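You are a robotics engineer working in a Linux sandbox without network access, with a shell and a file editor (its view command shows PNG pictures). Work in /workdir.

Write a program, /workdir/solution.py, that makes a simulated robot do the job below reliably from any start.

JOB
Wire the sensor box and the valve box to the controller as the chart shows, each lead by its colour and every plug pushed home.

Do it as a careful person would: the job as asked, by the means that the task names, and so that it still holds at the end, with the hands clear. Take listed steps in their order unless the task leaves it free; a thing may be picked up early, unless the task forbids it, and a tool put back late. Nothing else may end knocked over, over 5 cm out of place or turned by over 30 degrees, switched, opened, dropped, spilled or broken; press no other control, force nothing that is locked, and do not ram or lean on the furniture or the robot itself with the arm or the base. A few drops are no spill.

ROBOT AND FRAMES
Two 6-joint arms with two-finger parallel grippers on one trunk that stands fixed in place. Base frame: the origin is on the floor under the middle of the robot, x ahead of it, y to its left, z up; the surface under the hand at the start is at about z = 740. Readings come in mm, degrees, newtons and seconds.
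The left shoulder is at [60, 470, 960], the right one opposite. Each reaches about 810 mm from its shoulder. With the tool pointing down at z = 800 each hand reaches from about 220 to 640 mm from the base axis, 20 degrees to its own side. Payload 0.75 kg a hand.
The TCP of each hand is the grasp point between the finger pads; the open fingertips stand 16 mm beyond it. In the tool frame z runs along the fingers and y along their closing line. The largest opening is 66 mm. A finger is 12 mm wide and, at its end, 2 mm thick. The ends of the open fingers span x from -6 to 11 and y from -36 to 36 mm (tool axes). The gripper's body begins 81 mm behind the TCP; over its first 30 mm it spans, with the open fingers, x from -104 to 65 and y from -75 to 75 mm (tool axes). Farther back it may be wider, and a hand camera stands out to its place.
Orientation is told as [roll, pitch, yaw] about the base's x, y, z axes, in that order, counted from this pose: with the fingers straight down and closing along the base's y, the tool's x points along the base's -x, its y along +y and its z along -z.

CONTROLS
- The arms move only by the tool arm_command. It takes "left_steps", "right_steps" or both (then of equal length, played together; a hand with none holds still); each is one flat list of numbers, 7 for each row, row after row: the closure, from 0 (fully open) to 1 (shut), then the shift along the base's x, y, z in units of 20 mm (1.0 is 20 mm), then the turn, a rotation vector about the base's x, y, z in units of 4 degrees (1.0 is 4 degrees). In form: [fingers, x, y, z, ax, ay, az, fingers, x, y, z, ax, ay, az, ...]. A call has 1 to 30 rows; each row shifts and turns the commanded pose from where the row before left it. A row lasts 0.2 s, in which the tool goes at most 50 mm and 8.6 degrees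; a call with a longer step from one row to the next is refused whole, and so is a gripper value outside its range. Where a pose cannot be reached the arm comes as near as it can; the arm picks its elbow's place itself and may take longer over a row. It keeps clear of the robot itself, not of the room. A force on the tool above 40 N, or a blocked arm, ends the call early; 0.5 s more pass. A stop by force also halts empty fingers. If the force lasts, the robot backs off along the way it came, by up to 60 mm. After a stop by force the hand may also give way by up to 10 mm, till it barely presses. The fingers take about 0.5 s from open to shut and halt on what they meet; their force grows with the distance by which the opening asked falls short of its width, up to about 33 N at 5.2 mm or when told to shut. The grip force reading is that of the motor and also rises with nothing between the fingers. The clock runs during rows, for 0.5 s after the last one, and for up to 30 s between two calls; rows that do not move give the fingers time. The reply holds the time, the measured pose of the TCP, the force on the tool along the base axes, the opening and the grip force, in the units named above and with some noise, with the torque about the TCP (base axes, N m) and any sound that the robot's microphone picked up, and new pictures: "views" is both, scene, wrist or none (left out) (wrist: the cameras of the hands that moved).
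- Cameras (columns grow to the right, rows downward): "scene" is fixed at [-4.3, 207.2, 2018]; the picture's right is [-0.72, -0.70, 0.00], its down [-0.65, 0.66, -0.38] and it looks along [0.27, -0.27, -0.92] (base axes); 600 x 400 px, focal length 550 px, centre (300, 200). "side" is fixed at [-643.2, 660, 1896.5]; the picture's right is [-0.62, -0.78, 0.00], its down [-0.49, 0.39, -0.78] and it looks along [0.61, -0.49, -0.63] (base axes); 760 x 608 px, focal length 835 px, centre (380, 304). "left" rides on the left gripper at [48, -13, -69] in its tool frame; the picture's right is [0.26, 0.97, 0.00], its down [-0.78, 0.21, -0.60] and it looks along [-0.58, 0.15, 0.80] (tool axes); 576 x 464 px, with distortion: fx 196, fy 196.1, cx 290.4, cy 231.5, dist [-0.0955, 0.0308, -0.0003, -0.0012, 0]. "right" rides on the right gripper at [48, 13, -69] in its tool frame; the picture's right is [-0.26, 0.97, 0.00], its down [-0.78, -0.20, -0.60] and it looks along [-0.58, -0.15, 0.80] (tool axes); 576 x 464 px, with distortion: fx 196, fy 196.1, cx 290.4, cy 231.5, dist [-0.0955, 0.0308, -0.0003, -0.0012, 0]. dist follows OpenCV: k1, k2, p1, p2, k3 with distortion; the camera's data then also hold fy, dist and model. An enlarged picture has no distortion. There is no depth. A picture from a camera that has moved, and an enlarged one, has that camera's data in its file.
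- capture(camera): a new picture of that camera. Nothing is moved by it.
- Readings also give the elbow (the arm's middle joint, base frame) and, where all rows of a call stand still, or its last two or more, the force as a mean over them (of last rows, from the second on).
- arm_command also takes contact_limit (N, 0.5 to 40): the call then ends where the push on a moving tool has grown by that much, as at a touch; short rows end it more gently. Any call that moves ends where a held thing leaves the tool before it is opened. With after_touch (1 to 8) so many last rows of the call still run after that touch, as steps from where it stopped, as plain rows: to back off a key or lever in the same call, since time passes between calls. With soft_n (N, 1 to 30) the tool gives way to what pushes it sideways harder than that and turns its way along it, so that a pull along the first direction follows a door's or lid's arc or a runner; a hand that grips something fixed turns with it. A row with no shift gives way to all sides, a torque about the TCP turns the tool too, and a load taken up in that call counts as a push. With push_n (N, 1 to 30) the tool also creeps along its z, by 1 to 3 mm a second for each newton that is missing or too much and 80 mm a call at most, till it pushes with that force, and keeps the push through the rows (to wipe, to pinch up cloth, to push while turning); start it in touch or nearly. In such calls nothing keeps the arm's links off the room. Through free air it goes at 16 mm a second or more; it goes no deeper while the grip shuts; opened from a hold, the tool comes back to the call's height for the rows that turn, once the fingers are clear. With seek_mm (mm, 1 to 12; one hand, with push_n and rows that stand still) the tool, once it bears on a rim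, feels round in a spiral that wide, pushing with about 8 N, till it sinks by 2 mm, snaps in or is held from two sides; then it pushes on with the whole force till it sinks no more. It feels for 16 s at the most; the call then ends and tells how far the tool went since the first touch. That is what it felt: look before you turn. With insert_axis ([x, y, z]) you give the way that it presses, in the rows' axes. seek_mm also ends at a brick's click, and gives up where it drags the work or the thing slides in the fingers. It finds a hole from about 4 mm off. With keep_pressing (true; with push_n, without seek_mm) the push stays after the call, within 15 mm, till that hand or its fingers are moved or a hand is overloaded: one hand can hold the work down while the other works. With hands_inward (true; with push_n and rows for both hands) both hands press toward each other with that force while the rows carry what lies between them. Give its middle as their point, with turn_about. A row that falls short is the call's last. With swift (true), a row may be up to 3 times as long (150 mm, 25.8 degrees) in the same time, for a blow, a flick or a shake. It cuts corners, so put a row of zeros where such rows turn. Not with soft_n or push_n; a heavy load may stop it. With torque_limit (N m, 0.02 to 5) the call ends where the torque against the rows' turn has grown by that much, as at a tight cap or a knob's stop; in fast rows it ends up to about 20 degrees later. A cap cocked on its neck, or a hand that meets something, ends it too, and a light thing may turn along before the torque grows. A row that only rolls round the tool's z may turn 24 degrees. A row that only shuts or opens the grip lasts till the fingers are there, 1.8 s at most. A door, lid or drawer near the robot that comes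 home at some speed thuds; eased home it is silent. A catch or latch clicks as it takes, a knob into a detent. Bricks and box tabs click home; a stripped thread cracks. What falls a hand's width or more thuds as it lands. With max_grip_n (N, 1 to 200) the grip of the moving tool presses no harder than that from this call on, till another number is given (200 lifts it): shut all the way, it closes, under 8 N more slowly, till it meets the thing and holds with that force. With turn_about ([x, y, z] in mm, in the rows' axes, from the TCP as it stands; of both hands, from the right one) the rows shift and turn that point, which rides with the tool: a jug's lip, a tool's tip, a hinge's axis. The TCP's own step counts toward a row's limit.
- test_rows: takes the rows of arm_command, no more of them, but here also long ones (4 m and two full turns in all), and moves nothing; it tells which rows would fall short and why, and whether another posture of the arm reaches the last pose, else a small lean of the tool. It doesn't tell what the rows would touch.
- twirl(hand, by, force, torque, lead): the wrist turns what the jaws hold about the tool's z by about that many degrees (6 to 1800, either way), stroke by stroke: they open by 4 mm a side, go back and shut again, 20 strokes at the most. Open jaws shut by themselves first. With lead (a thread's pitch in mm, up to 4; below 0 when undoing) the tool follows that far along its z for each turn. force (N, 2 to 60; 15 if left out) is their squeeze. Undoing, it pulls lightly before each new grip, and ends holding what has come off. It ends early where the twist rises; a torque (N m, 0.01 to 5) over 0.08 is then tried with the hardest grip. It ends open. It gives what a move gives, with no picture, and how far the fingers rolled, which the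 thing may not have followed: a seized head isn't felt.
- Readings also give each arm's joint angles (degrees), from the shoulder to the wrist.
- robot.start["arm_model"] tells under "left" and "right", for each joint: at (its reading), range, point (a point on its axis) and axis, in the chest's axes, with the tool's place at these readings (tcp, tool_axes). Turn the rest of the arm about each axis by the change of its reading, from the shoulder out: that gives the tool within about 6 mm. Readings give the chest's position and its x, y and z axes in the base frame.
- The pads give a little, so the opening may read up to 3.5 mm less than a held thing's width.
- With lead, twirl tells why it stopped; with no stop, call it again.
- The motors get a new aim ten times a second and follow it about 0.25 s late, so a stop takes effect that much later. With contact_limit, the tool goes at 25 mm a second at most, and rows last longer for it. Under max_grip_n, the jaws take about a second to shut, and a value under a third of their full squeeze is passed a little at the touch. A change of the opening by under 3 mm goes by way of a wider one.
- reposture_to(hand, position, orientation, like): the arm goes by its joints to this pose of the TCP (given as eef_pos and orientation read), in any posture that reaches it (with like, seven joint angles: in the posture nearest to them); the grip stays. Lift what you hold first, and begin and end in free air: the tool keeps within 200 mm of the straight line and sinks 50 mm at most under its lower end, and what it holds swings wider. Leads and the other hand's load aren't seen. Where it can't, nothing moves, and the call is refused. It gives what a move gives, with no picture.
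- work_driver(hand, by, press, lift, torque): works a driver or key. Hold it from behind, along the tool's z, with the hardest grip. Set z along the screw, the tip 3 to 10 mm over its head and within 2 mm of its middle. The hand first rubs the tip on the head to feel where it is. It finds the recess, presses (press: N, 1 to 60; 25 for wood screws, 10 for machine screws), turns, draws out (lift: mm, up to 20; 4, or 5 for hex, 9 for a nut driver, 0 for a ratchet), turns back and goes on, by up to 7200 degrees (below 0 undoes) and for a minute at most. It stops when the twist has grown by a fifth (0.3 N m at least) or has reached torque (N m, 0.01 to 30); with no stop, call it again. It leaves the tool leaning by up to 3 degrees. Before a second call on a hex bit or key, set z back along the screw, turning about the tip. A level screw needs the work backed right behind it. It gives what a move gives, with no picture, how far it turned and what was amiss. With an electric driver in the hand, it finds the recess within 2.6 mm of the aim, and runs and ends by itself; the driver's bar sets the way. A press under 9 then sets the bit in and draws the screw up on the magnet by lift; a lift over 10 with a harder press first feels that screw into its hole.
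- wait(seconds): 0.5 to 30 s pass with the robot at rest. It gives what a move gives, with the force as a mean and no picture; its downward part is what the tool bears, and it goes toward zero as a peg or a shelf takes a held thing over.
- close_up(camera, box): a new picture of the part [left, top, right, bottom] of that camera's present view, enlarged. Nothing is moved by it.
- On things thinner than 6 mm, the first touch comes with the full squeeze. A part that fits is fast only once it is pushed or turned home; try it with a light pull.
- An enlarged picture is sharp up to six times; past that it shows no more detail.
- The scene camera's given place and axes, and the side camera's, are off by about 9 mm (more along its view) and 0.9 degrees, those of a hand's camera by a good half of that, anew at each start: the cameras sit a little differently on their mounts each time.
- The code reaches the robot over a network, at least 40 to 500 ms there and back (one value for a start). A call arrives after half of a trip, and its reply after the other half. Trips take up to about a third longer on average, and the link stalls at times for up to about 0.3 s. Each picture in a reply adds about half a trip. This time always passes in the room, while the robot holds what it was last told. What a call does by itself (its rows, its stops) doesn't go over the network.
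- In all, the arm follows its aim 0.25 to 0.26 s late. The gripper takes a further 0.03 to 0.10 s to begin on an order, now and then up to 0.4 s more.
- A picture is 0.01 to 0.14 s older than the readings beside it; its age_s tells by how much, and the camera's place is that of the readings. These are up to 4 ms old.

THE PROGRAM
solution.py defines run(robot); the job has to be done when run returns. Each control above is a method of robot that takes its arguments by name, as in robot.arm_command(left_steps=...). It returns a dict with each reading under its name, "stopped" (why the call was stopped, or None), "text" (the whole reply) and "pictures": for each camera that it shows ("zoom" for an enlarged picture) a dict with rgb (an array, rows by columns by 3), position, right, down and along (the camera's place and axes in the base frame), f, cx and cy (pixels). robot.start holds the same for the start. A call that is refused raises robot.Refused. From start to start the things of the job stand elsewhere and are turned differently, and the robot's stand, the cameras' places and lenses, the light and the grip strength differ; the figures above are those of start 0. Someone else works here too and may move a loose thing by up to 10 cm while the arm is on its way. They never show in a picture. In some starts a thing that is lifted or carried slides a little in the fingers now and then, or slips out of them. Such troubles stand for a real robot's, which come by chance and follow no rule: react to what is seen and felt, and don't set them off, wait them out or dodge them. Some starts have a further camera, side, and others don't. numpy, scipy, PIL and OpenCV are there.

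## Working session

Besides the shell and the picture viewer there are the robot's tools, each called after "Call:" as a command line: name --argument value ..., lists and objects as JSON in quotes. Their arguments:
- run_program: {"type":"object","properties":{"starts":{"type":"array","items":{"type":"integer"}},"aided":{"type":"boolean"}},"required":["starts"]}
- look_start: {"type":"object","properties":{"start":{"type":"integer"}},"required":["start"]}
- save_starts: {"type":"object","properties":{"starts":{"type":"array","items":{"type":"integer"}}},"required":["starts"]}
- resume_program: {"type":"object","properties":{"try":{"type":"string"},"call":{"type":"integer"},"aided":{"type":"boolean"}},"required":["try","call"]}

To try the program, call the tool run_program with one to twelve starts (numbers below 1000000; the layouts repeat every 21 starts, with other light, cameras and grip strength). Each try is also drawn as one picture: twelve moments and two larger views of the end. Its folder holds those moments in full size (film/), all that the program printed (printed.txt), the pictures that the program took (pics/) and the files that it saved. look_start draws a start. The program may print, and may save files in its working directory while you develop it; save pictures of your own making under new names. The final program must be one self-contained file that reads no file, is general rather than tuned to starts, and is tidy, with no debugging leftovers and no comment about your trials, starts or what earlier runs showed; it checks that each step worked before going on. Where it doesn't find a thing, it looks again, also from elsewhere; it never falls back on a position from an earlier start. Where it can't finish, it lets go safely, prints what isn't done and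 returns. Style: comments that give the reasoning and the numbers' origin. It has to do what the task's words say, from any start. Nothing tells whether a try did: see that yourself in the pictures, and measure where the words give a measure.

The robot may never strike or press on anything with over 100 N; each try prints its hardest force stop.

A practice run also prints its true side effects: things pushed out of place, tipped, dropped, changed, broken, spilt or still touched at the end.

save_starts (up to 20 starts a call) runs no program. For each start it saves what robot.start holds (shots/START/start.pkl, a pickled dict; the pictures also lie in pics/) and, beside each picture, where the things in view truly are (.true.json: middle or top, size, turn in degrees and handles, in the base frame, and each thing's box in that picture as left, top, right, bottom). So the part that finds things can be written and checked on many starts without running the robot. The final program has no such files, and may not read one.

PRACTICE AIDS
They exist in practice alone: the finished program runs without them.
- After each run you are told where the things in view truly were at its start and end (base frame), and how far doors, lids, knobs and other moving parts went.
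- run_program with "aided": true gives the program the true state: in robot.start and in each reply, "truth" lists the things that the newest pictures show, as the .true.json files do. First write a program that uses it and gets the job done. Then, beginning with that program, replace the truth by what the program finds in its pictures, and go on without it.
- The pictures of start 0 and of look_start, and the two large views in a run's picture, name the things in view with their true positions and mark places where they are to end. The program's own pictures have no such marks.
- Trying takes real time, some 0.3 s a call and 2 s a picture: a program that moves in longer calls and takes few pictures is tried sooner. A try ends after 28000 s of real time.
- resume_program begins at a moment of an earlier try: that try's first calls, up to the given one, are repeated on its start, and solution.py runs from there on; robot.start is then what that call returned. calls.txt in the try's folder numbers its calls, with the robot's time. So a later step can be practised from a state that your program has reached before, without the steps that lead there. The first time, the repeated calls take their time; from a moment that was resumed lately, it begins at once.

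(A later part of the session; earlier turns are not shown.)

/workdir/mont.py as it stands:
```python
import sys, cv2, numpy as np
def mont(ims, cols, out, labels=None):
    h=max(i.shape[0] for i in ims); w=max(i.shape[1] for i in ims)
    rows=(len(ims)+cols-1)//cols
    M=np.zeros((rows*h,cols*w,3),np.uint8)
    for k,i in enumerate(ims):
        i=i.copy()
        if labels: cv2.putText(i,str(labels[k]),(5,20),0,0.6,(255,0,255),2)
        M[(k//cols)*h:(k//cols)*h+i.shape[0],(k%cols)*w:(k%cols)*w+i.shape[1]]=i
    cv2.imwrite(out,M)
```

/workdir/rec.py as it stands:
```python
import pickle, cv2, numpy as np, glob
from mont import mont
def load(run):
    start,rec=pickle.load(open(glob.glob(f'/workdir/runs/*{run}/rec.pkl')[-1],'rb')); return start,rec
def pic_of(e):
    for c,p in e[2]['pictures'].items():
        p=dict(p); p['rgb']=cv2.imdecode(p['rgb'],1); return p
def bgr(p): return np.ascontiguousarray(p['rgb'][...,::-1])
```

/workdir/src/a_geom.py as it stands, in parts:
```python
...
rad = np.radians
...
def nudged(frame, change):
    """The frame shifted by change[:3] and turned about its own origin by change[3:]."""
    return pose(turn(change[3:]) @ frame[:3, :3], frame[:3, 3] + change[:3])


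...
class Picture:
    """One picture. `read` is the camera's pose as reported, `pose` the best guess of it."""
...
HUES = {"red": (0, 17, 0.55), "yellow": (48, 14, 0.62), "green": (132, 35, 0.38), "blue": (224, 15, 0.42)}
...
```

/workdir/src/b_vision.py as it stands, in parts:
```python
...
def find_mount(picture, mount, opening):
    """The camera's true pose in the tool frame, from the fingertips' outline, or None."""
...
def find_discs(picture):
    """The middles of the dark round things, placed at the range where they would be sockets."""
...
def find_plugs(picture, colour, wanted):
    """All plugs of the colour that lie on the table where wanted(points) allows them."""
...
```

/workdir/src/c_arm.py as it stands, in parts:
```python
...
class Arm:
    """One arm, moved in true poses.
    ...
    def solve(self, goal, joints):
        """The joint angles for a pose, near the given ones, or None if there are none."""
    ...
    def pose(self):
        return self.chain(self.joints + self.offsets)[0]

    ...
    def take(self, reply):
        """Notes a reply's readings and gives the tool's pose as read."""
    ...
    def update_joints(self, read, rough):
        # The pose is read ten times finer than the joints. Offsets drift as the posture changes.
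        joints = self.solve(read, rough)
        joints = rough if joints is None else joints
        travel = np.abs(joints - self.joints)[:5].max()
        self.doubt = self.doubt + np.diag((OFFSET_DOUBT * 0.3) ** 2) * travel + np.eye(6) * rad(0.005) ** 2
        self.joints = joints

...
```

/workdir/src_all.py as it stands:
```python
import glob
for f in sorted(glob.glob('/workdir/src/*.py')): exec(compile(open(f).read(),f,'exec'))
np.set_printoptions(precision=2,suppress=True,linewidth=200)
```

```bash
cd /workdir && cat src/c_arm.py src/d_survey.py; cat runs/006_start1/log.txt | head -150
```

```text
# ---------------------------------------------------------------- an arm

FULL_OPENING = 66.0
HAND_DOWN = np.diag([-1.0, 1.0, -1.0])       # the tool's axes when its orientation reads zero
JOINTS = [0, 1, 3, 4, 5, 6]                  # of the seven that are read, the third is fixed
PLAY = rad([0.3, 0.85, 0.55, 0.27, 0.28, 0.35])   # a joint's usual lag from friction
OFFSET_DOUBT = rad([1.5, 1.5, 1.5, 3.0, 3.0, 3.0])  # "mostly 2 to 6 degrees", mainly in the wrist


class Arm:
    """One arm, moved in true poses.

    Its true joint angles are the read ones plus `offsets`, which the camera measures on the boxes.
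    Its motors reach an angle only if they are aimed past it, by `sag` for the weight and by `play`
    in the direction of travel for the friction; both are learnt from the readings."""

    def __init__(self, robot, side):
        self.robot, self.side = robot, side
        self.sign = 1 if side == "left" else -1
        start, model = robot.start, robot.start["arm_model"][side]
        chest = pose(nearest_rotation(np.array(start["chest axes"]).T), start["chest position"])
        self.zero = rad(model["at"])[JOINTS]
        self.limits = rad(model["range"])[JOINTS]
        self.pivots = apply(chest, np.array(model["point"])[JOINTS])
        self.axes = unit(np.array(model["axis"])[JOINTS]) @ chest[:3, :3].T
        self.tool = chest @ pose(nearest_rotation(np.array(model["tool_axes"]).T), model["tcp"])
        self.offsets, self.doubt = np.zeros(6), np.diag(OFFSET_DOUBT ** 2)
        self.sag, self.play = np.zeros(6), PLAY.copy()
        self.joints = self.zero
        self.aim = self.take(start)
        self.told_mount = self.mount = np.linalg.inv(self.aim) @ Picture(start["pictures"][side]).read
        self.asked = FULL_OPENING

    # -- kinematics

    def chain(self, joints):
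        """The tool's pose at these joint angles, and its change per radian of each of them."""
        frame, axes, pivots = np.eye(4), [], []
        for axis, pivot, angle in zip(self.axes, self.pivots, joints - self.zero):
            axes.append(frame[:3, :3] @ axis)
            pivots.append(apply(frame, pivot))
            rotation = turn(axis * angle)
            frame = frame @ pose(rotation, pivot - rotation @ pivot)
        frame = frame @ self.tool
        return frame, np.r_[np.cross(axes, frame[:3, 3] - np.array(pivots)).T, np.array(axes).T]

    def solve(self, goal, joints):
        """The joint angles for a pose, near the given ones, or None if there are none."""
        for _ in range(40):
            frame, slopes = self.chain(joints)
            miss = difference(goal, frame)
            if np.abs(miss * [1, 1, 1, 300, 300, 300]).max() < 0.005:
                return joints
            step = np.linalg.lstsq(slopes, miss, rcond=None)[0]
            joints = joints + step / max(1.0, np.abs(step).max() / 0.35)
        return None

    def reach_margin(self, goal):
        """By how many mm the wrist could go farther from the shoulder; below 0 if out of reach."""
        shoulder, elbow, wrist = self.pivots[[1, 2, 4]]
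        length = np.linalg.norm(elbow - shoulder) + np.linalg.norm(wrist - elbow)
        return length - np.linalg.norm(apply(goal @ np.linalg.inv(self.tool), wrist) - shoulder)

    @property
    def pose(self):
        return self.chain(self.joints + self.offsets)[0]

    # -- readings

    def take(self, reply):
        """Notes a reply's readings and gives the tool's pose as read."""
        rotation = Rotation.from_euler("xyz", reply[self.side + "_orientation"], degrees=True).as_matrix()
        read = pose(rotation @ HAND_DOWN, reply[self.side + "_eef_pos"])
        self.update_joints(read, rad(reply[self.side + "_joint angles"])[JOINTS])
        self.opening = reply[self.side + "_gripper_width"]
        self.force = np.array(reply[self.side + "_wrist_force"])
        self.stopped = reply["stopped"]
        return read

    def update_joints(self, read, rough):
        # The pose is read ten times finer than the joints. Offsets drift as the posture changes.
        joints = self.solve(read, rough)
        joints = rough if joints is None else joints
        travel = np.abs(joints - self.joints)[:5].max()
        self.doubt = self.doubt + np.diag((OFFSET_DOUBT * 0.3) ** 2) * travel + np.eye(6) * rad(0.005) ** 2
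        self.joints = joints

    def look(self, spots=None, least=96):
        """A picture from the hand: the whole view, or enlarged round the given world points."""
        if spots is None:
            data = self.robot.capture(camera=self.side)["pictures"][self.side]
        else:
            whole = Picture(self.robot.start["pictures"][self.side])
            size = np.array([whole.width, whole.height])
            pixels = np.clip(whole.project(spots, self.pose @ self.mount), 0, size)
            low, high = pixels.min(axis=0), pixels.max(axis=0)
            half = size / 2 * np.clip(((high - low) / size).max(), least / whole.width, 1.0)
            middle = np.clip((low + high) / 2, half, size - half)
            box = [int(round(edge)) for edge in np.r_[middle - half, middle + half]]
            data = self.robot.close_up(camera=self.side, box=box)["pictures"]["zoom"]
        picture = Picture(data)
        self.update_joints(picture.read @ np.linalg.inv(self.told_mount), self.joints)
        picture.pose = self.pose @ self.mount
        return picture

    def correct(self, picture, row):
        """Corrects the offsets, and the picture's pose, by the boxes in the picture.
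        Gives how much of each socket's rim was found."""
        tool, slopes = self.chain(self.joints + self.offsets)
        slopes[:3] += np.cross(slopes[3:].T, picture.eye - tool[:3, 3]).T
        root = np.linalg.cholesky(self.doubt)
        spread = slopes @ root
        # Whole sockets are found even when the pose is far off, and give the fit its start.
        start = np.zeros(6)
        discs, middles = find_discs(picture), row.middles()
        if len(discs):
            views = unit(middles - picture.eye)
            misses = discs[:, None] - middles[None]
            misses -= 0.7 * (misses * views).sum(2, keepdims=True) * views
            pairs = np.argwhere(np.linalg.norm(misses, axis=2) < 20)
            if len(pairs):
                def miss(x):
                    moved = nudged(picture.pose, spread @ x) @ np.linalg.inv(picture.pose)
                    out = apply(moved, discs[pairs[:, 0]]) - middles[pairs[:, 1]]
                    out -= 0.9 * (out * views[pairs[:, 1]]).sum(1, keepdims=True) * views[pairs[:, 1]]
                    return np.r_[out.ravel() / 0.5, x]
                start = least_squares(miss, start, loss="soft_l1", f_scale=3).x
        x, covariance, rims = row.fit(picture, spread, start)
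        if rims.max() < 0.4:
            return 0 * rims
        self.offsets = self.offsets + root @ x
        # Errors of the boxes' model don't average out over pictures, so some doubt always stays.
        self.doubt = root @ (covariance + 0.01 * np.eye(6)) @ root.T + np.eye(6) * rad(0.01) ** 2
        picture.pose = self.pose @ self.mount
        return rims

    # -- moving

    def send(self, aims, rest=2, **options):
        """Aims the motors at these poses, one a row, and then holds still for `rest` rows."""
        closure = float(np.clip(1 - self.asked / FULL_OPENING, 0, 1))
        rows = []
        for aim in aims:
            step = difference(aim, self.aim)
            count = int(np.ceil(max(np.linalg.norm(step[:3]) / 45, np.linalg.norm(step[3:]) / rad(8), 0.1)))
            rows += [[closure, *(step[:3] / 20 / count), *(step[3:] / rad(4) / count)]] * count
            self.aim = aim
        rows += [[closure, 0, 0, 0, 0, 0, 0]] * rest
        for first in range(0, len(rows), 30):
            steps = [float(number) for row in rows[first:first + 30] for number in row]
            self.take(self.robot.arm_command(**{self.side + "_steps": steps}, **options))
            if self.stopped:                 # the motors are now aimed about where the arm stands
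                self.aim = self.chain(self.joints + self.sag)[0]
                return False
        return True

    def lead(self):
        """By how much each motor is aimed past its joint."""
        aimed = self.solve(self.aim, self.joints + self.sag)
        return self.sag if aimed is None else aimed - self.joints

    def follow(self, path, learn=True, extra=0.0, rest=2):
        """Goes through these read joint angles, one set a row, making up for sag and friction.
        `extra` is added to the aim over the path, to press on something."""
        drag = np.clip(self.lead() - self.sag, -self.play, self.play)
        first = previous = self.joints
        aims, run = [], np.zeros(6)
        for k, joints in enumerate(path):
            step = joints - previous
            # The friction changes sides within a tenth of a degree of a joint's turning round.
            drag = np.clip(drag + self.play * step / rad(0.04), -self.play, self.play)
            run = np.where(step * run >= 0, run + step, step)
            aims.append(self.chain(joints + self.sag + drag + extra * (k + 1) / len(path))[0])
            previous = joints
        done = self.send(aims, rest)
        if done and learn:
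            # Only a joint that has been sliding one way to the end shows its sag.
            sliding = (abs(run) > rad(0.08)) & ((self.joints - (previous - run)) * np.sign(run) > rad(0.05))
            stuck = (abs(run) > rad(0.08)) & ~sliding
            miss = previous - self.joints
            self.sag = self.sag + np.where(sliding, 0.9, np.where(stuck, 0.9, 0.0)) * miss
        return done

    def path_to(self, goals, pace):
        """Read joint angles along straight lines through true poses, `pace` mm a row and slower
        toward the end, so that no joint swings past its place. None if they can't be reached."""
        frame, joints, path = self.pose, self.joints + self.offsets, []
        for number, goal in enumerate(goals):
            change = difference(goal, frame)
            length = max(np.linalg.norm(change[:3]), np.linalg.norm(change[3:]) * 250, 0.01)
            left = [0.0]
            while left[-1] < length:
                left.append(left[-1] + (min(pace, 1.0 + left[-1]) if number == len(goals) - 1 else pace))
            for share in 1 - np.array(left[-2::-1]) / left[-1]:
                joints = self.solve(nudged(frame, share * change), joints)
                if joints is None or np.any(abs(joints - self.offsets - self.limits.mean(1))
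                                            > np.diff(self.limits)[:, 0] / 2 - rad(2)):
                    return None
                path.append(joints - self.offsets)
            frame = goal
        return path

    def go(self, *goals, pace=25.0, opening=None, within=None, **options):
        """Moves through true poses; with `within`, corrects till the tool is that near the last."""
        if opening is not None:
            self.asked = opening
        for _ in range(4):
            path = self.path_to(goals, pace)
            if path is None or not self.follow(path, **options):
                return False
            if within is None or np.linalg.norm(self.pose[:3, 3] - goals[-1][:3, 3]) < within:
                break
            goals = goals[-1:]
        return True

    def grip(self, opening, rows=3):
        self.asked = opening
        return self.send([], rows)

    def learn_friction(self):
        """Swings all joints a little each way: the lags' mean is the sag, half their gap the play."""
        middle, leads = self.joints + self.lead(), []
        for angles in ([0.7, 1.3, 1.7, 1.9, 2.0], [1.0, 0.0, -0.9, -1.4, -1.7, -1.9, -2.0]):
            self.send([self.chain(middle + rad(angle) * np.array([1, 1, -1, 1, 1, 1]))[0] for angle in angles])
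            leads.append(self.lead())
        self.sag = (leads[0] + leads[1]) / 2
        self.play = np.clip(abs(leads[0] - leads[1]) / 2, PLAY / 3, PLAY * 3)


# ---------------------------------------------------------------- getting to know the place

class Unfinished(Exception):
    """The job can't go on."""


def hand(position, heading=0.0, lean=0.0):
    """The tool's pose with the fingers leaning forward by `lean` from straight down."""
    return pointing(position, heading, lean) @ pose(HAND_DOWN)


def calibrate_camera(arm):
    """Measures where the camera truly sits on the hand."""
    for lean in (35, 15, 55, 0):             # each lean puts another ground behind the fingertips
        arm.go(hand([320, arm.sign * 230, 900], 0, rad(lean)), opening=40.0)
        tips = apply(arm.pose, [(x, y, TIP_Z - z) for x in (-18, 18) for y in (-34, 34) for z in (0, 15)])
        mount = find_mount(arm.look(tips), arm.told_mount, arm.opening)
        if mount is not None:
            arm.mount = mount
            return
    raise Unfinished(f"the {arm.side} camera doesn't show the fingertips")


def controller_from(match):
    """The controller's frame from the middles of its sockets."""
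    own = [index for index in match if SOCKETS[index][0] == 1]
    ys, middles = np.array([SOCKETS[index][1] for index in own]), np.array([match[index] for index in own])
    left = unit((ys - ys.mean()) @ middles)
    inward = unit(np.cross(left, UP))
    return pose(np.c_[inward, left, np.cross(inward, left)], middles.mean(axis=0) - ys.mean() * left)
[4] mount [-3.72 -0.14  6.12]
[6] sag [ 0.    0.8  -0.6   0.01  0.05  0.33] play [0.32 0.59 0.62 0.58 0.23 0.12]
[7] go [300, 150, 900] True [ 1.8 -1.9  1.5] [ 0.35 -0.6  -0.64] sag [-0.01  0.63 -0.37  0.71 -0.07  0.53]
[8] go [300, 150, 900] True [-3.8  3.2 -3.6] [-0.15  0.9   0.56] sag [-0.01  0.79 -0.94 -0.15  0.17  0.29]
[9] go [300, 150, 900] True [ 2.5 -3.4  3.2] [ 0.07 -0.6  -0.43] sag [ 0.02  0.66 -0.33  0.27 -0.06  0.66]
[13] go [380, 80, 830] True [-1.   1.2 -3.7] [-0.  -0.1 -0.4] sag [ 0.    0.43 -0.92  1.42  0.38 -0.46]
[14] go [380, 80, 830] True [-1.1  1.6 -1.9] [-0.   0.5  0.9] sag [ 0.    0.28 -0.78  0.45  0.08 -0.34]
[15] go [380, 80, 830] True [-0.8  0.1 -2.4] [ 0.35  0.1  -0.95] sag [ 0.    0.18 -1.16  1.11  0.63 -0.29]
[19] go [370, 200, 830] True [0.8 0.4 3.3] [-1.08  0.59  1.1 ] sag [ 0.47  0.73 -1.02 -2.76  0.78  2.6 ]
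[20] go [370, 200, 830] True [0.5 0.  0.9] [ 0.77 -0.4  -1.2 ] sag [ 0.42  0.82 -0.96 -2.63  0.57  3.78]
[21] go [370, 200, 830] True [-1.  -0.4 -1.2] [-0.51  0.39  0.85] sag [ 0.42  0.69 -0.96 -2.85  0.68  2.97]
[25] go [420, 120, 820] True [ 2.6 -0.1  0.5] [ 0.76 -2.06  0.5 ] sag [-0.11  0.23 -0.88 -0.14  0.08  0.12]
[26] go [420, 120, 820] True [-1.4  1.7 -3.1] [-0.05 -0.12  0.55] sag [-0.18  0.08 -1.33  0.29  0.31 -0.98]
[27] go [420, 120, 820] True [ 1.2 -1.8  2.3] [ 0.03 -0.09  0.1 ] sag [-0.18  0.02 -0.74  0.09 -0.18 -0.72]
[31] go [330, 120, 830] True [-1.5 -0.5  1.3] [-0.59  0.2  -0.4 ] sag [-0.12  0.43 -1.11 -0.57  0.21  0.08]
[32] go [330, 120, 830] True [ 3.5 -1.2  2.4] [ 0.09 -0.7  -0.88] sag [-0.12  0.45 -0.71  0.08  0.16  0.51]
[33] go [330, 120, 830] True [-3.4  1.3 -2.6] [-0.   0.5  0.6] sag [-0.12  0.45 -1.19 -0.31  0.16  0.09]
[37] go [420, 30, 820] True [ 3.5 -1.4 -0.2] [ 0.3  -0.8  -0.64] sag [-0.03  0.06 -0.85  0.84  0.3  -0.11]
[38] go [420, 30, 820] True [-2.7  2.3 -6.1] [0.15 0.6  0.23] sag [-0.06 -0.23 -1.34  0.68  0.58 -0.51]
[39] go [420, 30, 820] True [ 2.2 -2.8  2.9] [ 0.07 -0.5  -0.54] sag [-0.06 -0.3  -0.8   0.98  0.49 -0.07]
[43] go [400, 260, 820] True [ 0.  -0.1  5.2] [-1.3  -0.12  1.05] sag [ 0.19  0.67 -0.97 -0.68  0.75  0.54]
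[44] go [400, 260, 820] True [ 3.8 -1.6  3.6] [ 0.42 -0.9  -0.85] sag [ 0.1   0.8  -0.59  0.5   0.5   0.35]
[45] go [400, 260, 820] True [-5.1  2.1 -3.2] [-0.45  1.    0.95] sag [ 0.15  0.86 -1.16 -0.98  0.71  0.71]
[49] go [420, 160, 810] True [ 1.2 -0.  -1.8] [-0.09 -0.3   0.35] sag [ 0.15  0.51 -1.09  0.    0.81 -0.57]
[50] go [420, 160, 810] True [-3.4  1.2 -2.2] [ 0.87  0.19 -0.3 ] sag [ 0.15  0.41 -1.09  0.26  0.34 -0.64]
[51] go [420, 160, 810] True [ 0.4 -3.6  0.8] [-0.69  0.   -0.4 ] sag [ 0.11  0.41 -0.89 -0.1   0.91 -0.64]
[59] mount [-6.08  0.72  2.51]
[61] sag [ 0.41  1.11 -0.75 -0.85 -0.    1.24] play [0.14 0.53 0.55 0.39 0.1  0.12]
[62] go [300, 150, 900] True [-0.2  2.7 -2.3] [ 0.15 -0.7   0.94] sag [ 0.15  0.73 -1.04  0.54  0.58  0.28]
[63] go [300, 150, 900] True [-1.7  1.1  0.5] [0.28 0.1  0.08] sag [-0.05  0.83 -1.04  0.42  0.64  0.15]
[64] go [300, 150, 900] True [ 0.2  0.  -0.2] [-0.49 -0.1   0.  ] sag [-0.1   0.63 -1.04  0.35  0.64  0.49]
[68] go [380, 80, 830] True [-1.6 -3.2 -3.3] [ 0.28  0.1  -0.42] sag [-0.11  0.72 -1.9   0.78  0.96 -0.75]
[69] go [380, 80, 830] True [ 0.5  0.1 -0.2] [ 0.07 -0.   -0.13] sag [-0.11  0.64 -1.79  0.75  0.94 -0.81]
[70] go [380, 80, 830] True [ 0.1 -0.8 -1.3] [-0.35 -0.    0.15] sag [-0.11  0.53 -1.86  0.75  0.94 -0.81]
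[74] go [370, 200, 830] True [ 2.2 -0.2  4.3] [ 0.22  0.4  -0.1 ] sag [ 0.34  0.98 -1.41 -1.87  0.62  2.  ]
[75] go [370, 200, 830] True [2.7 0.5 1.1] [ 0.06 -0.41  0.15] sag [ 0.51  0.91 -1.19 -1.3   0.71  1.82]
[76] go [370, 200, 830] True [-1.2 -0.1 -1.1] [ 0.06  0.34 -0.3 ] sag [ 0.45  0.91 -1.21 -1.79  0.66  1.89]
[80] go [420, 120, 820] True [ 0.6 -0.5 -2.1] [-0.36 -1.47 -0.3 ] sag [ 0.08  0.62 -1.61  0.02  0.84 -0.05]
[81] go [420, 120, 820] True [-1.4  0.5 -2.8] [-0.38 -0.29  0.05] sag [-0.21  0.28 -1.64  0.53  0.78 -0.6 ]
[82] go [420, 120, 820] True [-0.6  0.4 -1.7] [-0.13  0.15  0.1 ] sag [-0.26  0.07 -1.64  0.45  0.78 -0.49]
[86] go [330, 120, 830] True [ 1.9 -0.1  2.7] [ 0.49  0.2  -0.61] sag [ 0.07  0.31 -1.5  -0.02  0.78 -0.45]
[87] go [330, 120, 830] True [ 1.7 -2.1  1.1] [-0.1  -0.    0.28] sag [ 0.35  0.52 -1.66 -0.03  0.73 -0.45]
[88] go [330, 120, 830] True [0.9 2.2 4.1] [ 0.2  -0.3   0.74] sag [ 0.28  0.76 -1.28 -0.03  0.73  0.15]
[92] go [420, 30, 820] True [-1.5 -2.3 -4.6] [-0.38 -0.3   0.48] sag [ 0.17  0.82 -2.43  0.91  1.42 -0.58]
[93] go [420, 30, 820] True [-2.5 -0.  -3.5] [-0.   0.5  0. ] sag [ 0.07  0.82 -2.63  0.53  1.58 -0.62]
[94] go [420, 30, 820] True [0.8 0.9 1.8] [-0.23 -0.3   0.01] sag [ 0.01  0.68 -2.13  0.67  1.15 -0.62]
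[98] go [400, 260, 820] True [4.4 2.2 2.5] [ 0.17 -0.4   0.  ] sag [ 0.18  0.53 -1.38  0.67  0.99 -0.23]
[99] go [400, 260, 820] True [ 1.  -0.9  2.1] [-0.17 -0.1   0.2 ] sag [ 0.33  0.8  -1.35  0.42  0.83  0.47]
[100] go [400, 260, 820] True [ 0.2 -0.9  0.4] [ 0.17 -0.1  -0.1 ] sag [ 0.45  0.94 -1.35  0.7   1.02  0.15]
[104] go [420, 160, 810] True [-4.3 -1.1 -4.4] [-0.09  0.6  -0.35] sag [ 0.23  0.77 -1.8   0.4   1.1  -0.28]
[105] go [420, 160, 810] True [-0.4  1.6  0.8] [-0.43 -0.1   0.55] sag [ 0.02  0.7  -1.51  0.4   0.76  0.25]
[106] go [420, 160, 810] True [ 0.5 -0.6 -1.3] [ 0.09 -0.    0.25] sag [ 0.16  0.65 -1.71  0.4   1.19  0.28]
[110] real 178.26 cpu 5.38 pics 51
```

```bash
cd /workdir && cat > t9.py <<'EOF'
import sys
exec(open('src_all.py').read())
from rec import *
start,rec=load(sys.argv[1])
class R: pass
r=R(); r.start=start
for side in ('left','right'):
    a=Arm(r,side); aim=a.aim.copy(); qa=a.joints.copy(); prev=a.joints.copy(); pqa=qa.copy()
    print(side)
    for i,(name,kw,rep) in enumerate(rec):
        if name!='arm_command' or side+'_steps' not in kw: continue
        rows=np.array(kw[side+'_steps']).reshape(-1,7)
        for row in rows:
            aim=nudged(aim,np.r_[row[1:4]*20,row[4:]*rad(4)])
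            q=a.solve(aim,qa); qa=q if q is not None else qa
        a.take(rep)
        print(i,len(rows),'q',np.degrees(a.joints).round(1),'dAim',np.degrees(qa-pqa),'dq',np.degrees(a.joints-prev),'lead',np.degrees(qa-a.joints), )
        prev=a.joints.copy(); pqa=qa.copy()
EOF
python3 t9.py 006_start1 | head -34
```

```text
left
0 16 q [ 30.1 -32.1 142.3 -11.9  52.2  35.6] dAim [-20.65 -44.32  57.26 -13.   -31.46 -13.91] dq [-20.93 -44.71  56.6  -11.92 -30.76 -15.09] lead [ 0.28  0.39  0.66 -1.08 -0.7   1.18]
2 13 q [ 59.1  -0.2 132.6 -49.4  40.   95.7] dAim [ 29.23  32.71 -11.36 -36.56 -11.29  59.97] dq [ 29.04  31.92  -9.79 -37.48 -12.19  60.07] lead [ 0.47  1.18 -0.91 -0.17  0.19  1.08]
4 7 q [ 61.3   1.6 130.9 -48.1  41.9  98.5] dAim [ 2.  2. -2.  2.  2.  2.] dq [ 2.14  1.8  -1.68  1.24  1.92  2.79] lead [ 0.33  1.39 -1.23  0.59  0.27  0.29]
5 9 q [ 57.9  -1.2 133.6 -51.   38.4  94.4] dAim [-4. -4.  4. -4. -4. -4.] dq [-3.35 -2.82  2.75 -2.83 -3.54 -4.08] lead [-0.32  0.2   0.02 -0.58 -0.18  0.37]
6 8 q [ 70.6   5.1 129.9 -64.2  48.3 116.4] dAim [ 13.3    7.3   -4.67 -12.49  10.23  22.35] dq [ 12.66   6.29  -3.68 -13.27   9.9   22.05] lead [ 0.31  1.21 -0.97  0.2   0.15  0.67]
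7 5 q [ 70.7   4.7 130.8 -62.5  47.9 116.9] dAim [-0.13 -1.34  1.47  1.88 -0.57  0.2 ] dq [ 0.13 -0.36  0.88  1.74 -0.39  0.48] lead [ 0.05  0.22 -0.38  0.34 -0.03  0.38]
8 5 q [ 70.6   5.1 129.5 -63.9  48.4 116.2] dAim [-0.53  1.34 -1.81 -2.03  0.69 -0.47] dq [-0.17  0.33 -1.3  -1.42  0.52 -0.67] lead [-0.31  1.23 -0.89 -0.27  0.14  0.58]
12 11 q [ 63.   28.5 111.  -71.4  41.5 119.5] dAim [ -7.61  23.17 -19.25  -6.27  -6.84   1.94] dq [ -7.59  23.41 -18.53  -7.5   -6.9    3.23] lead [-0.32  1.   -1.6   0.97  0.2  -0.71]
13 5 q [ 63.   28.4 110.2 -69.1  42.3 118.1] dAim [-0.01 -1.41 -0.58  2.32  0.89 -1.12] dq [ 0.   -0.08 -0.79  2.36  0.81 -1.38] lead [-0.34 -0.33 -1.39  0.92  0.28 -0.45]
14 5 q [ 62.9  28.3 110.8 -70.9  41.4 118.2] dAim [ 0.   -0.15  1.38 -2.15 -0.75  0.35] dq [-0.05 -0.07  0.57 -1.83 -0.93  0.07] lead [-0.29 -0.42 -0.58  0.6   0.47 -0.16]
18 11 q [ 41.7   9.9 132.9 -48.4  13.5  68.1] dAim [-20.76 -17.84  22.31  19.24 -27.74 -47.05] dq [-21.26 -18.46  22.11  22.45 -27.85 -50.02] lead [ 0.2   0.2  -0.39 -2.61  0.57  2.81]
19 6 q [ 42.2  10.4 133.  -52.9  13.9  70. ] dAim [ 1.12  1.73  0.14 -5.04  0.61  3.13] dq [ 0.58  0.52  0.08 -4.45  0.4   1.9 ] lead [ 0.74  1.42 -0.33 -3.2   0.78  4.03]
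20 5 q [ 42.3  10.6 133.1 -52.5  13.6  72.3] dAim [-0.49  0.08  0.07  1.3  -0.66  1.18] dq [ 0.03  0.24  0.12  0.4  -0.34  2.21] lead [ 0.23  1.26 -0.38 -2.29  0.46  3.  ]
24 13 q [ 52.9  31.5  99.1 -43.1  48.2 102.5] dAim [ 10.54  20.41 -35.14  12.38  34.41  27.19] dq [ 10.62  20.89 -34.02   9.34  34.63  30.27] lead [ 0.15  0.77 -1.49  0.75  0.24 -0.08]
25 6 q [ 52.4  31.2  99.6 -40.6  47.3 100.6] dAim [-1.19 -1.64  1.33  2.71 -1.06 -3.08] dq [-0.52 -0.34  0.59  2.54 -0.93 -1.94] lead [-0.51 -0.52 -0.76  0.92  0.11 -1.22]
26 5 q [ 52.3  31.1  98.5 -39.9  48.1  99.1] dAim [-0.07 -0.15 -1.7   0.43  0.69 -1.11] dq [-0.01 -0.1  -1.16  0.71  0.81 -1.52] lead [-0.57 -0.57 -1.3   0.65 -0.01 -0.81]
30 11 q [ 52.7  19.9 110.3 -10.6  43.8  59.7] dAim [  1.16 -10.73  12.61  28.55  -3.8  -38.55] dq [  0.39 -11.18  11.83  29.26  -4.29 -39.41] lead [ 0.21 -0.12 -0.52 -0.06  0.48  0.05]
31 5 q [ 52.8  20.3 109.5 -12.1  44.3  60.1] dAim [ 0.06  1.59 -1.61 -1.83  0.39  1.04] dq [ 0.02  0.42 -0.84 -1.46  0.48  0.42] lead [ 0.24  1.05 -1.29 -0.43  0.38  0.67]
32 5 q [ 52.9  20.4 110.4 -11.   44.   61. ] dAim [ 0.    0.03  1.64  1.82 -0.35  0.43] dq [ 0.16  0.06  0.97  1.16 -0.25  0.94] lead [ 0.09  1.02 -0.62  0.23  0.29  0.16]
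36 12 q [ 59.8  37.8  91.4 -56.1  42.7  99.3] dAim [  7.13  17.01 -19.86 -45.01  -1.11  38.08] dq [  6.92  17.42 -19.05 -45.16  -1.36  38.24] lead [ 0.3   0.61 -1.44  0.39  0.54 -0.01]
37 5 q [ 60.   37.7  92.3 -54.7  42.5  99.5] dAim [ 0.09 -1.58  1.58  2.32  0.14 -0.43] dq [ 0.13 -0.12  0.92  1.46 -0.16  0.23] lead [ 0.26 -0.85 -0.77  1.25  0.84 -0.67]
38 6 q [ 59.9  37.4  91.2 -55.2  42.9  98.6] dAim [-0.28 -0.29 -1.73 -1.33  0.28 -0.4 ] dq [-0.01 -0.24 -1.14 -0.51  0.41 -0.93] lead [-0.01 -0.9  -1.36  0.43  0.71 -0.14]
42 16 q [ 35.   11.5 133.  -59.6  18.9  90.8] dAim [-25.03 -24.84  42.78  -5.13 -24.2   -7.09] dq [-24.93 -25.93  41.78  -4.42 -24.05  -7.72] lead [-0.11  0.18 -0.36 -0.28  0.55  0.5 ]
43 6 q [ 35.4  12.4 132.4 -62.8  19.5  91.7] dAim [ 0.89  2.15 -1.41 -2.83  0.72  0.84] dq [ 0.37  0.93 -0.6  -3.16  0.57  0.9 ] lead [ 0.41  1.41 -1.18  0.05  0.7   0.44]
44 5 q [ 35.2  12.5 133.4 -59.8  18.9  91.1] dAim [-0.73  0.13  1.62  2.35 -0.71 -0.43] dq [-0.15  0.08  1.04  2.97 -0.51 -0.62] lead [-0.17  1.46 -0.6  -0.56  0.51  0.64]
48 10 q [ 46.1  24.7 114.6 -50.5  28.2  89.1] dAim [ 11.47  11.73 -19.94  10.57   9.77  -3.48] dq [ 10.83  12.14 -18.84   9.31   9.23  -2.01] lead [ 0.47  1.06 -1.7   0.7   1.05 -0.83]
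49 4 q [ 46.5  24.4 115.  -49.7  28.8  87.7] dAim [-0.05 -1.54  1.3   0.98  0.1  -1.29] dq [ 0.4  -0.29  0.42  0.81  0.63 -1.36] lead [ 0.02 -0.19 -0.82  0.87  0.52 -0.76]
50 5 q [ 46.1  24.3 114.4 -49.   27.6  87.3] dAim [-0.61 -0.1  -1.23  0.25 -0.92 -0.06] dq [-0.37 -0.11 -0.56  0.67 -1.15 -0.46] lead [-0.22 -0.18 -1.49  0.45  0.75 -0.36]
54 17 q [ 30.4 -31.8 141.5 -11.6  53.5  35.4] dAim [-15.42 -55.11  29.26  36.22  24.5  -50.56] dq [-15.71 -56.06  27.06  37.35  25.85 -51.84] lead [ 0.07  0.77  0.7  -0.69 -0.61  0.93]
right
1 19 q [ 30.  -32.7 142.4 -11.   52.6  35. ] dAim [-30.55 -50.73  78.93 -12.57 -46.7  -23.91] dq [-30.9  -51.78  78.39 -11.01 -45.55 -25.7 ] lead [ 0.35  1.06  0.54 -1.56 -1.15  1.79]
55 13 q [ 59.1  -0.3 132.9 -50.3  39.2  95.4] dAim [ 29.28  33.29 -11.48 -38.63 -11.67  60.5 ] dq [ 29.08  32.36  -9.52 -39.31 -13.35  60.4 ] lead [ 0.55  1.98 -1.42 -0.88  0.53  1.89]
57 10 q [ 49.    2.1 121.7 -15.2  47.8  58.7] dAim [-10.64   1.93 -10.9   35.44   8.27 -37.59] dq [-10.13   2.45 -11.22  35.13   8.57 -36.71] lead [ 0.04  1.47 -1.09 -0.57  0.23  1.01]Exception ignored on flushing sys.stdout:
BrokenPipeError: [Errno 32] Broken pipe
```

```bash
cd /workdir && cat > t10.py <<'EOF'
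import sys,pickle
exec(open('src_all.py').read())
from rec import *
run=sys.argv[1]
start,rec=load(run)
print([t for t in start['truth']][:3])
class R: pass
r=R(); r.start=start
truth={}
for n,kw,rep in [(0,0,start)]+rec:
    for t in rep.get('truth') or []:
        truth[t['name']]=t
for k,t in truth.items(): print(k,{a:b for a,b in t.items() if a not in('name',)} if 'plug' in k else '')
EOF
python3 t10.py 006_start1 | cut -c1-400
```

```text
[{'name': 'red lab lead', 'centre': [349.0, 183.0, 743.0], 'corners': [[432.0, 192.0, 746.0], [405.0, 246.0, 746.0], [292.0, 192.0, 742.0], [322.0, 131.0, 742.0]], 'top_z': 746.0}, {'name': 'red lab plug', 'centre': [428.0, 258.0, 746.0], 'size': [12.0, 12.0, 57.0], 'yaw': -63.0, 'tilt': 90, 'foot_top_z': [740.0, 752.0]}, {'name': 'red lab plug', 'centre': [456.0, 204.0, 746.0], 'size': [12.0, 12.
red lab lead 
red lab plug {'centre': [456.0, 204.0, 746.0], 'size': [12.0, 12.0, 57.0], 'yaw': -63.0, 'tilt': 90, 'foot_top_z': [740.0, 752.0]}
yellow lab lead 
yellow lab plug {'centre': [425.0, 79.0, 746.0], 'size': [12.0, 12.0, 57.0], 'yaw': -67.0, 'tilt': 90, 'foot_top_z': [740.0, 752.0]}
green lab lead 
green lab plug {'centre': [375.0, -49.0, 746.0], 'size': [12.0, 12.0, 57.0], 'yaw': -97.0, 'tilt': 90, 'foot_top_z': [740.0, 752.0]}
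blue lab lead 
blue lab plug {'centre': [455.0, -235.0, 746.0], 'size': [12.0, 12.0, 57.0], 'yaw': -86.0, 'tilt': 90, 'foot_top_z': [740.0, 752.0]}
pressure gauge 
orange t-shirt 
wiring chart 
```

```bash
cd /workdir && cat > t10.py <<'EOF'
import sys,pickle
exec(open('src_all.py').read())
from rec import *
run=sys.argv[1]
start,rec=load(run)
class R: pass
r=R(); r.start=start
plugs={}
for n,kw,rep in [(0,0,start)]+rec:
    for t in rep.get('truth') or []:
        if 'plug' in t['name']: plugs[tuple(t['centre'])]=(t['name'].split()[0],np.array(t['centre']),rad(t['yaw']+90))
plugs=list(plugs.values())
for p in plugs: print(p)
out=[]
for side in ('left','right'):
    a=Arm(r,side); first=True
    for i,(name,kw,rep) in enumerate(rec):
        if name=='arm_command' and side+'_steps' in kw: a.take(rep)
        if name=='close_up' and kw['camera']==side:
            pic=Picture(pic_of(rec[i])); a.update_joints(pic.read@np.linalg.inv(a.told_mount),a.joints)
            if first:
                a.mount=find_mount(pic,a.told_mount,a.opening); first=False; continue
            pic.pose=a.pose@a.mount
            discs=find_discs(pic)
            found=[]
            for c in HUES:
                for p in find_plugs(pic,c,lambda s:(s[:,0]<560)&(s[:,0]>200)):
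                    if p.sides>.6 and p.front>4 and p.back>4: found.append((c,p.frame,p.sides,p.front,p.back))
            out.append(dict(side=side,i=i,joints=a.joints.copy(),pose=pic.pose.copy(),mount=a.mount,discs=discs,plugs=found))
            print(side,i,len(discs),[(c,f[:3,3].round(0).tolist()) for c,f,*_ in found])
pickle.dump((plugs,out),open(f'v/ba_{run}.pkl','wb'))
EOF
python3 t10.py 006_start1 | cut -c1-250 & python3 t10.py 006_start12 > v/o12.txt; wait
```

```text
('red', array([428., 258., 746.]), np.float64(0.47123889803846897))
('red', array([456., 204., 746.]), np.float64(0.47123889803846897))
('yellow', array([402., 134., 746.]), np.float64(0.4014257279586958))
('yellow', array([425.,  79., 746.]), np.float64(0.4014257279586958))
('green', array([382.,  12., 746.]), np.float64(-0.15707963267948966))
('green', array([375., -49., 746.]), np.float64(-0.12217304763960307))
('blue', array([ 452., -176.,  746.]), np.float64(0.06981317007977318))
('blue', array([ 455., -235.,  746.]), np.float64(0.06981317007977318))
left 10 9 [('yellow', [380.0, 144.0, 742.0]), ('yellow', [409.0, 95.0, 745.0])]
left 11 2 [('red', [421.0, 217.0, 733.0]), ('red', [389.0, 264.0, 730.0])]
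left 16 3 [('yellow', [411.0, 91.0, 745.0])]
left 17 4 [('red', [423.0, 211.0, 732.0]), ('red', [391.0, 258.0, 729.0]), ('yellow', [382.0, 139.0, 743.0])]
left 22 0 [('red', [442.0, 219.0, 750.0]), ('yellow', [403.0, 145.0, 758.0])]
left 23 0 [('red', [408.0, 265.0, 748.0]), ('red', [443.0, 219.0, 750.0])]
left 28 5 []
left 29 1 [('red', [433.0, 201.0, 742.0]), ('red', [400.0, 248.0, 738.0])]
left 34 0 [('yellow', [391.0, 141.0, 750.0])]
left 35 0 []
left 40 5 []
left 41 6 [('red', [422.0, 199.0, 731.0]), ('yellow', [408.0, 78.0, 746.0])]
left 46 0 [('red', [418.0, 264.0, 753.0]), ('red', [452.0, 218.0, 756.0])]
left 47 0 []
left 52 1 [('yellow', [428.0, 87.0, 759.0])]
left 53 0 [('red', [405.0, 254.0, 745.0]), ('red', [438.0, 208.0, 747.0])]Traceback (most recent call last):
  File "/workdir/t10.py", line 23, in <module>
    pic.pose=a.pose@a.mount
             ~~~~~~^~~~~~~~
ValueError: matmul: Input operand 1 does not have enough dimensions (has 0, gufunc core with signature (n?,k),(k,m?)->(n?,m?) requires 1)
```

```bash
cd /workdir && python3 - <<'EOF'
import re
s=open('t10.py').read()
s=s.replace("a.mount=find_mount(pic,a.told_mount,a.opening); first=False; continue","m=find_mount(pic,a.told_mount,a.opening); print('mount',m is not None); first=m is None; a.mount=m if m is not None else a.mount; continue")
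open('t10.py','w').write(s)
EOF
python3 t10.py 006_start1 | tail -18| cut -c1-250 & python3 t10.py 006_start12 > v/o12.txt; wait; cut -c1-200 v/o12.txt | tail -36
python3 - <<'EOF'
import sys; sys.path.insert(0,'/workdir')
from rec import *
start,rec=load('006_start1')
ims=[(i,bgr(pic_of(e))) for i,e in enumerate(rec) if e[0]=='capture']
mont([cv2.resize(cv2.rotate(m,cv2.ROTATE_180),None,fx=.7,fy=.7) for i,m in ims],4,'/workdir/v/a.png',[i for i,m in ims])
EOF
```

```text
mount False
mount True
right 65 2 [('blue', [436.0, -152.0, 762.0]), ('blue', [440.0, -207.0, 763.0])]
right 66 9 [('yellow', [406.0, 89.0, 762.0]), ('green', [362.0, -35.0, 760.0])]
right 71 2 [('blue', [439.0, -150.0, 755.0])]
right 72 6 [('yellow', [408.0, 86.0, 756.0])]
right 77 0 [('blue', [435.0, -164.0, 757.0]), ('blue', [439.0, -220.0, 757.0])]
right 78 0 [('yellow', [405.0, 77.0, 754.0]), ('green', [361.0, -47.0, 754.0]), ('green', [365.0, 11.0, 754.0])]
right 83 0 [('blue', [447.0, -157.0, 757.0])]
right 84 3 []
right 89 0 []
right 90 0 [('green', [371.0, -46.0, 754.0])]
right 95 3 []
right 96 5 []
right 101 0 [('blue', [441.0, -222.0, 756.0])]
right 102 1 [('blue', [436.0, -167.0, 757.0]), ('blue', [441.0, -222.0, 756.0])]
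right 107 0 [('blue', [447.0, -216.0, 756.0]), ('blue', [442.0, -161.0, 756.0])]
right 108 0 []
('blue', array([ 441., -107.,  746.]), np.float64(-0.10471975511965978))
('blue', array([ 444., -168.,  746.]), np.float64(-0.12217304763960307))
mount True
left 10 7 [('yellow', [394.0, 110.0, 751.0]), ('yellow', [377.0, 166.0, 749.0]), ('green', [401.0, 35.0, 760.0]), ('green', [434.0, -11.0, 760.0])]
left 11 2 [('red', [381.0, 312.0, 742.0]), ('red', [416.0, 267.0, 741.0])]
left 16 5 [('green', [408.0, 32.0, 754.0]), ('green', [441.0, -13.0, 756.0])]
left 17 2 [('red', [420.0, 264.0, 739.0]), ('yellow', [397.0, 109.0, 750.0]), ('yellow', [381.0, 163.0, 747.0])]
left 22 0 [('yellow', [392.0, 170.0, 757.0]), ('yellow', [409.0, 115.0, 760.0]), ('green', [419.0, 39.0, 766.0])]
left 23 0 [('red', [392.0, 315.0, 751.0]), ('red', [429.0, 271.0, 751.0])]
left 28 1 []
left 29 0 [('red', [394.0, 309.0, 741.0]), ('red', [428.0, 263.0, 743.0]), ('yellow', [389.0, 162.0, 752.0])]
left 34 0 [('yellow', [389.0, 166.0, 753.0])]
left 35 0 [('yellow', [389.0, 166.0, 753.0])]
left 40 5 [('green', [444.0, -18.0, 756.0]), ('green', [411.0, 27.0, 755.0])]
left 41 2 [('yellow', [400.0, 105.0, 750.0])]
left 46 1 [('red', [432.0, 273.0, 753.0])]
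left 47 0 [('red', [396.0, 317.0, 752.0])]
left 52 0 []
left 53 0 [('red', [428.0, 266.0, 748.0]), ('red', [394.0, 311.0, 746.0])]
mount True
right 63 2 [('blue', [415.0, -102.0, 755.0]), ('blue', [419.0, -159.0, 754.0])]
right 64 6 [('green', [405.0, 30.0, 751.0]), ('green', [438.0, -16.0, 751.0]), ('blue', [415.0, -102.0, 755.0])]
right 69 2 [('blue', [424.0, -97.0, 751.0]), ('blue', [427.0, -154.0, 751.0])]
right 70 5 [('green', [444.0, -14.0, 749.0]), ('green', [411.0, 33.0, 750.0])]
right 75 0 [('blue', [429.0, -164.0, 755.0])]
right 76 1 [('green', [414.0, 28.0, 753.0]), ('blue', [425.0, -107.0, 756.0])]
right 81 0 [('blue', [430.0, -98.0, 753.0]), ('blue', [434.0, -155.0, 752.0])]
right 82 3 [('green', [448.0, -14.0, 753.0])]
right 87 0 []
right 88 0 []
right 93 2 [('green', [448.0, -11.0, 750.0]), ('blue', [429.0, -94.0, 752.0])]
right 94 5 [('green', [415.0, 36.0, 751.0])]
right 99 0 []
right 100 1 [('blue', [427.0, -111.0, 755.0]), ('blue', [431.0, -167.0, 755.0])]
right 105 0 [('blue', [433.0, -160.0, 753.0])]
right 106 1 [('green', [447.0, -18.0, 753.0]), ('blue', [429.0, -103.0, 754.0])]
```

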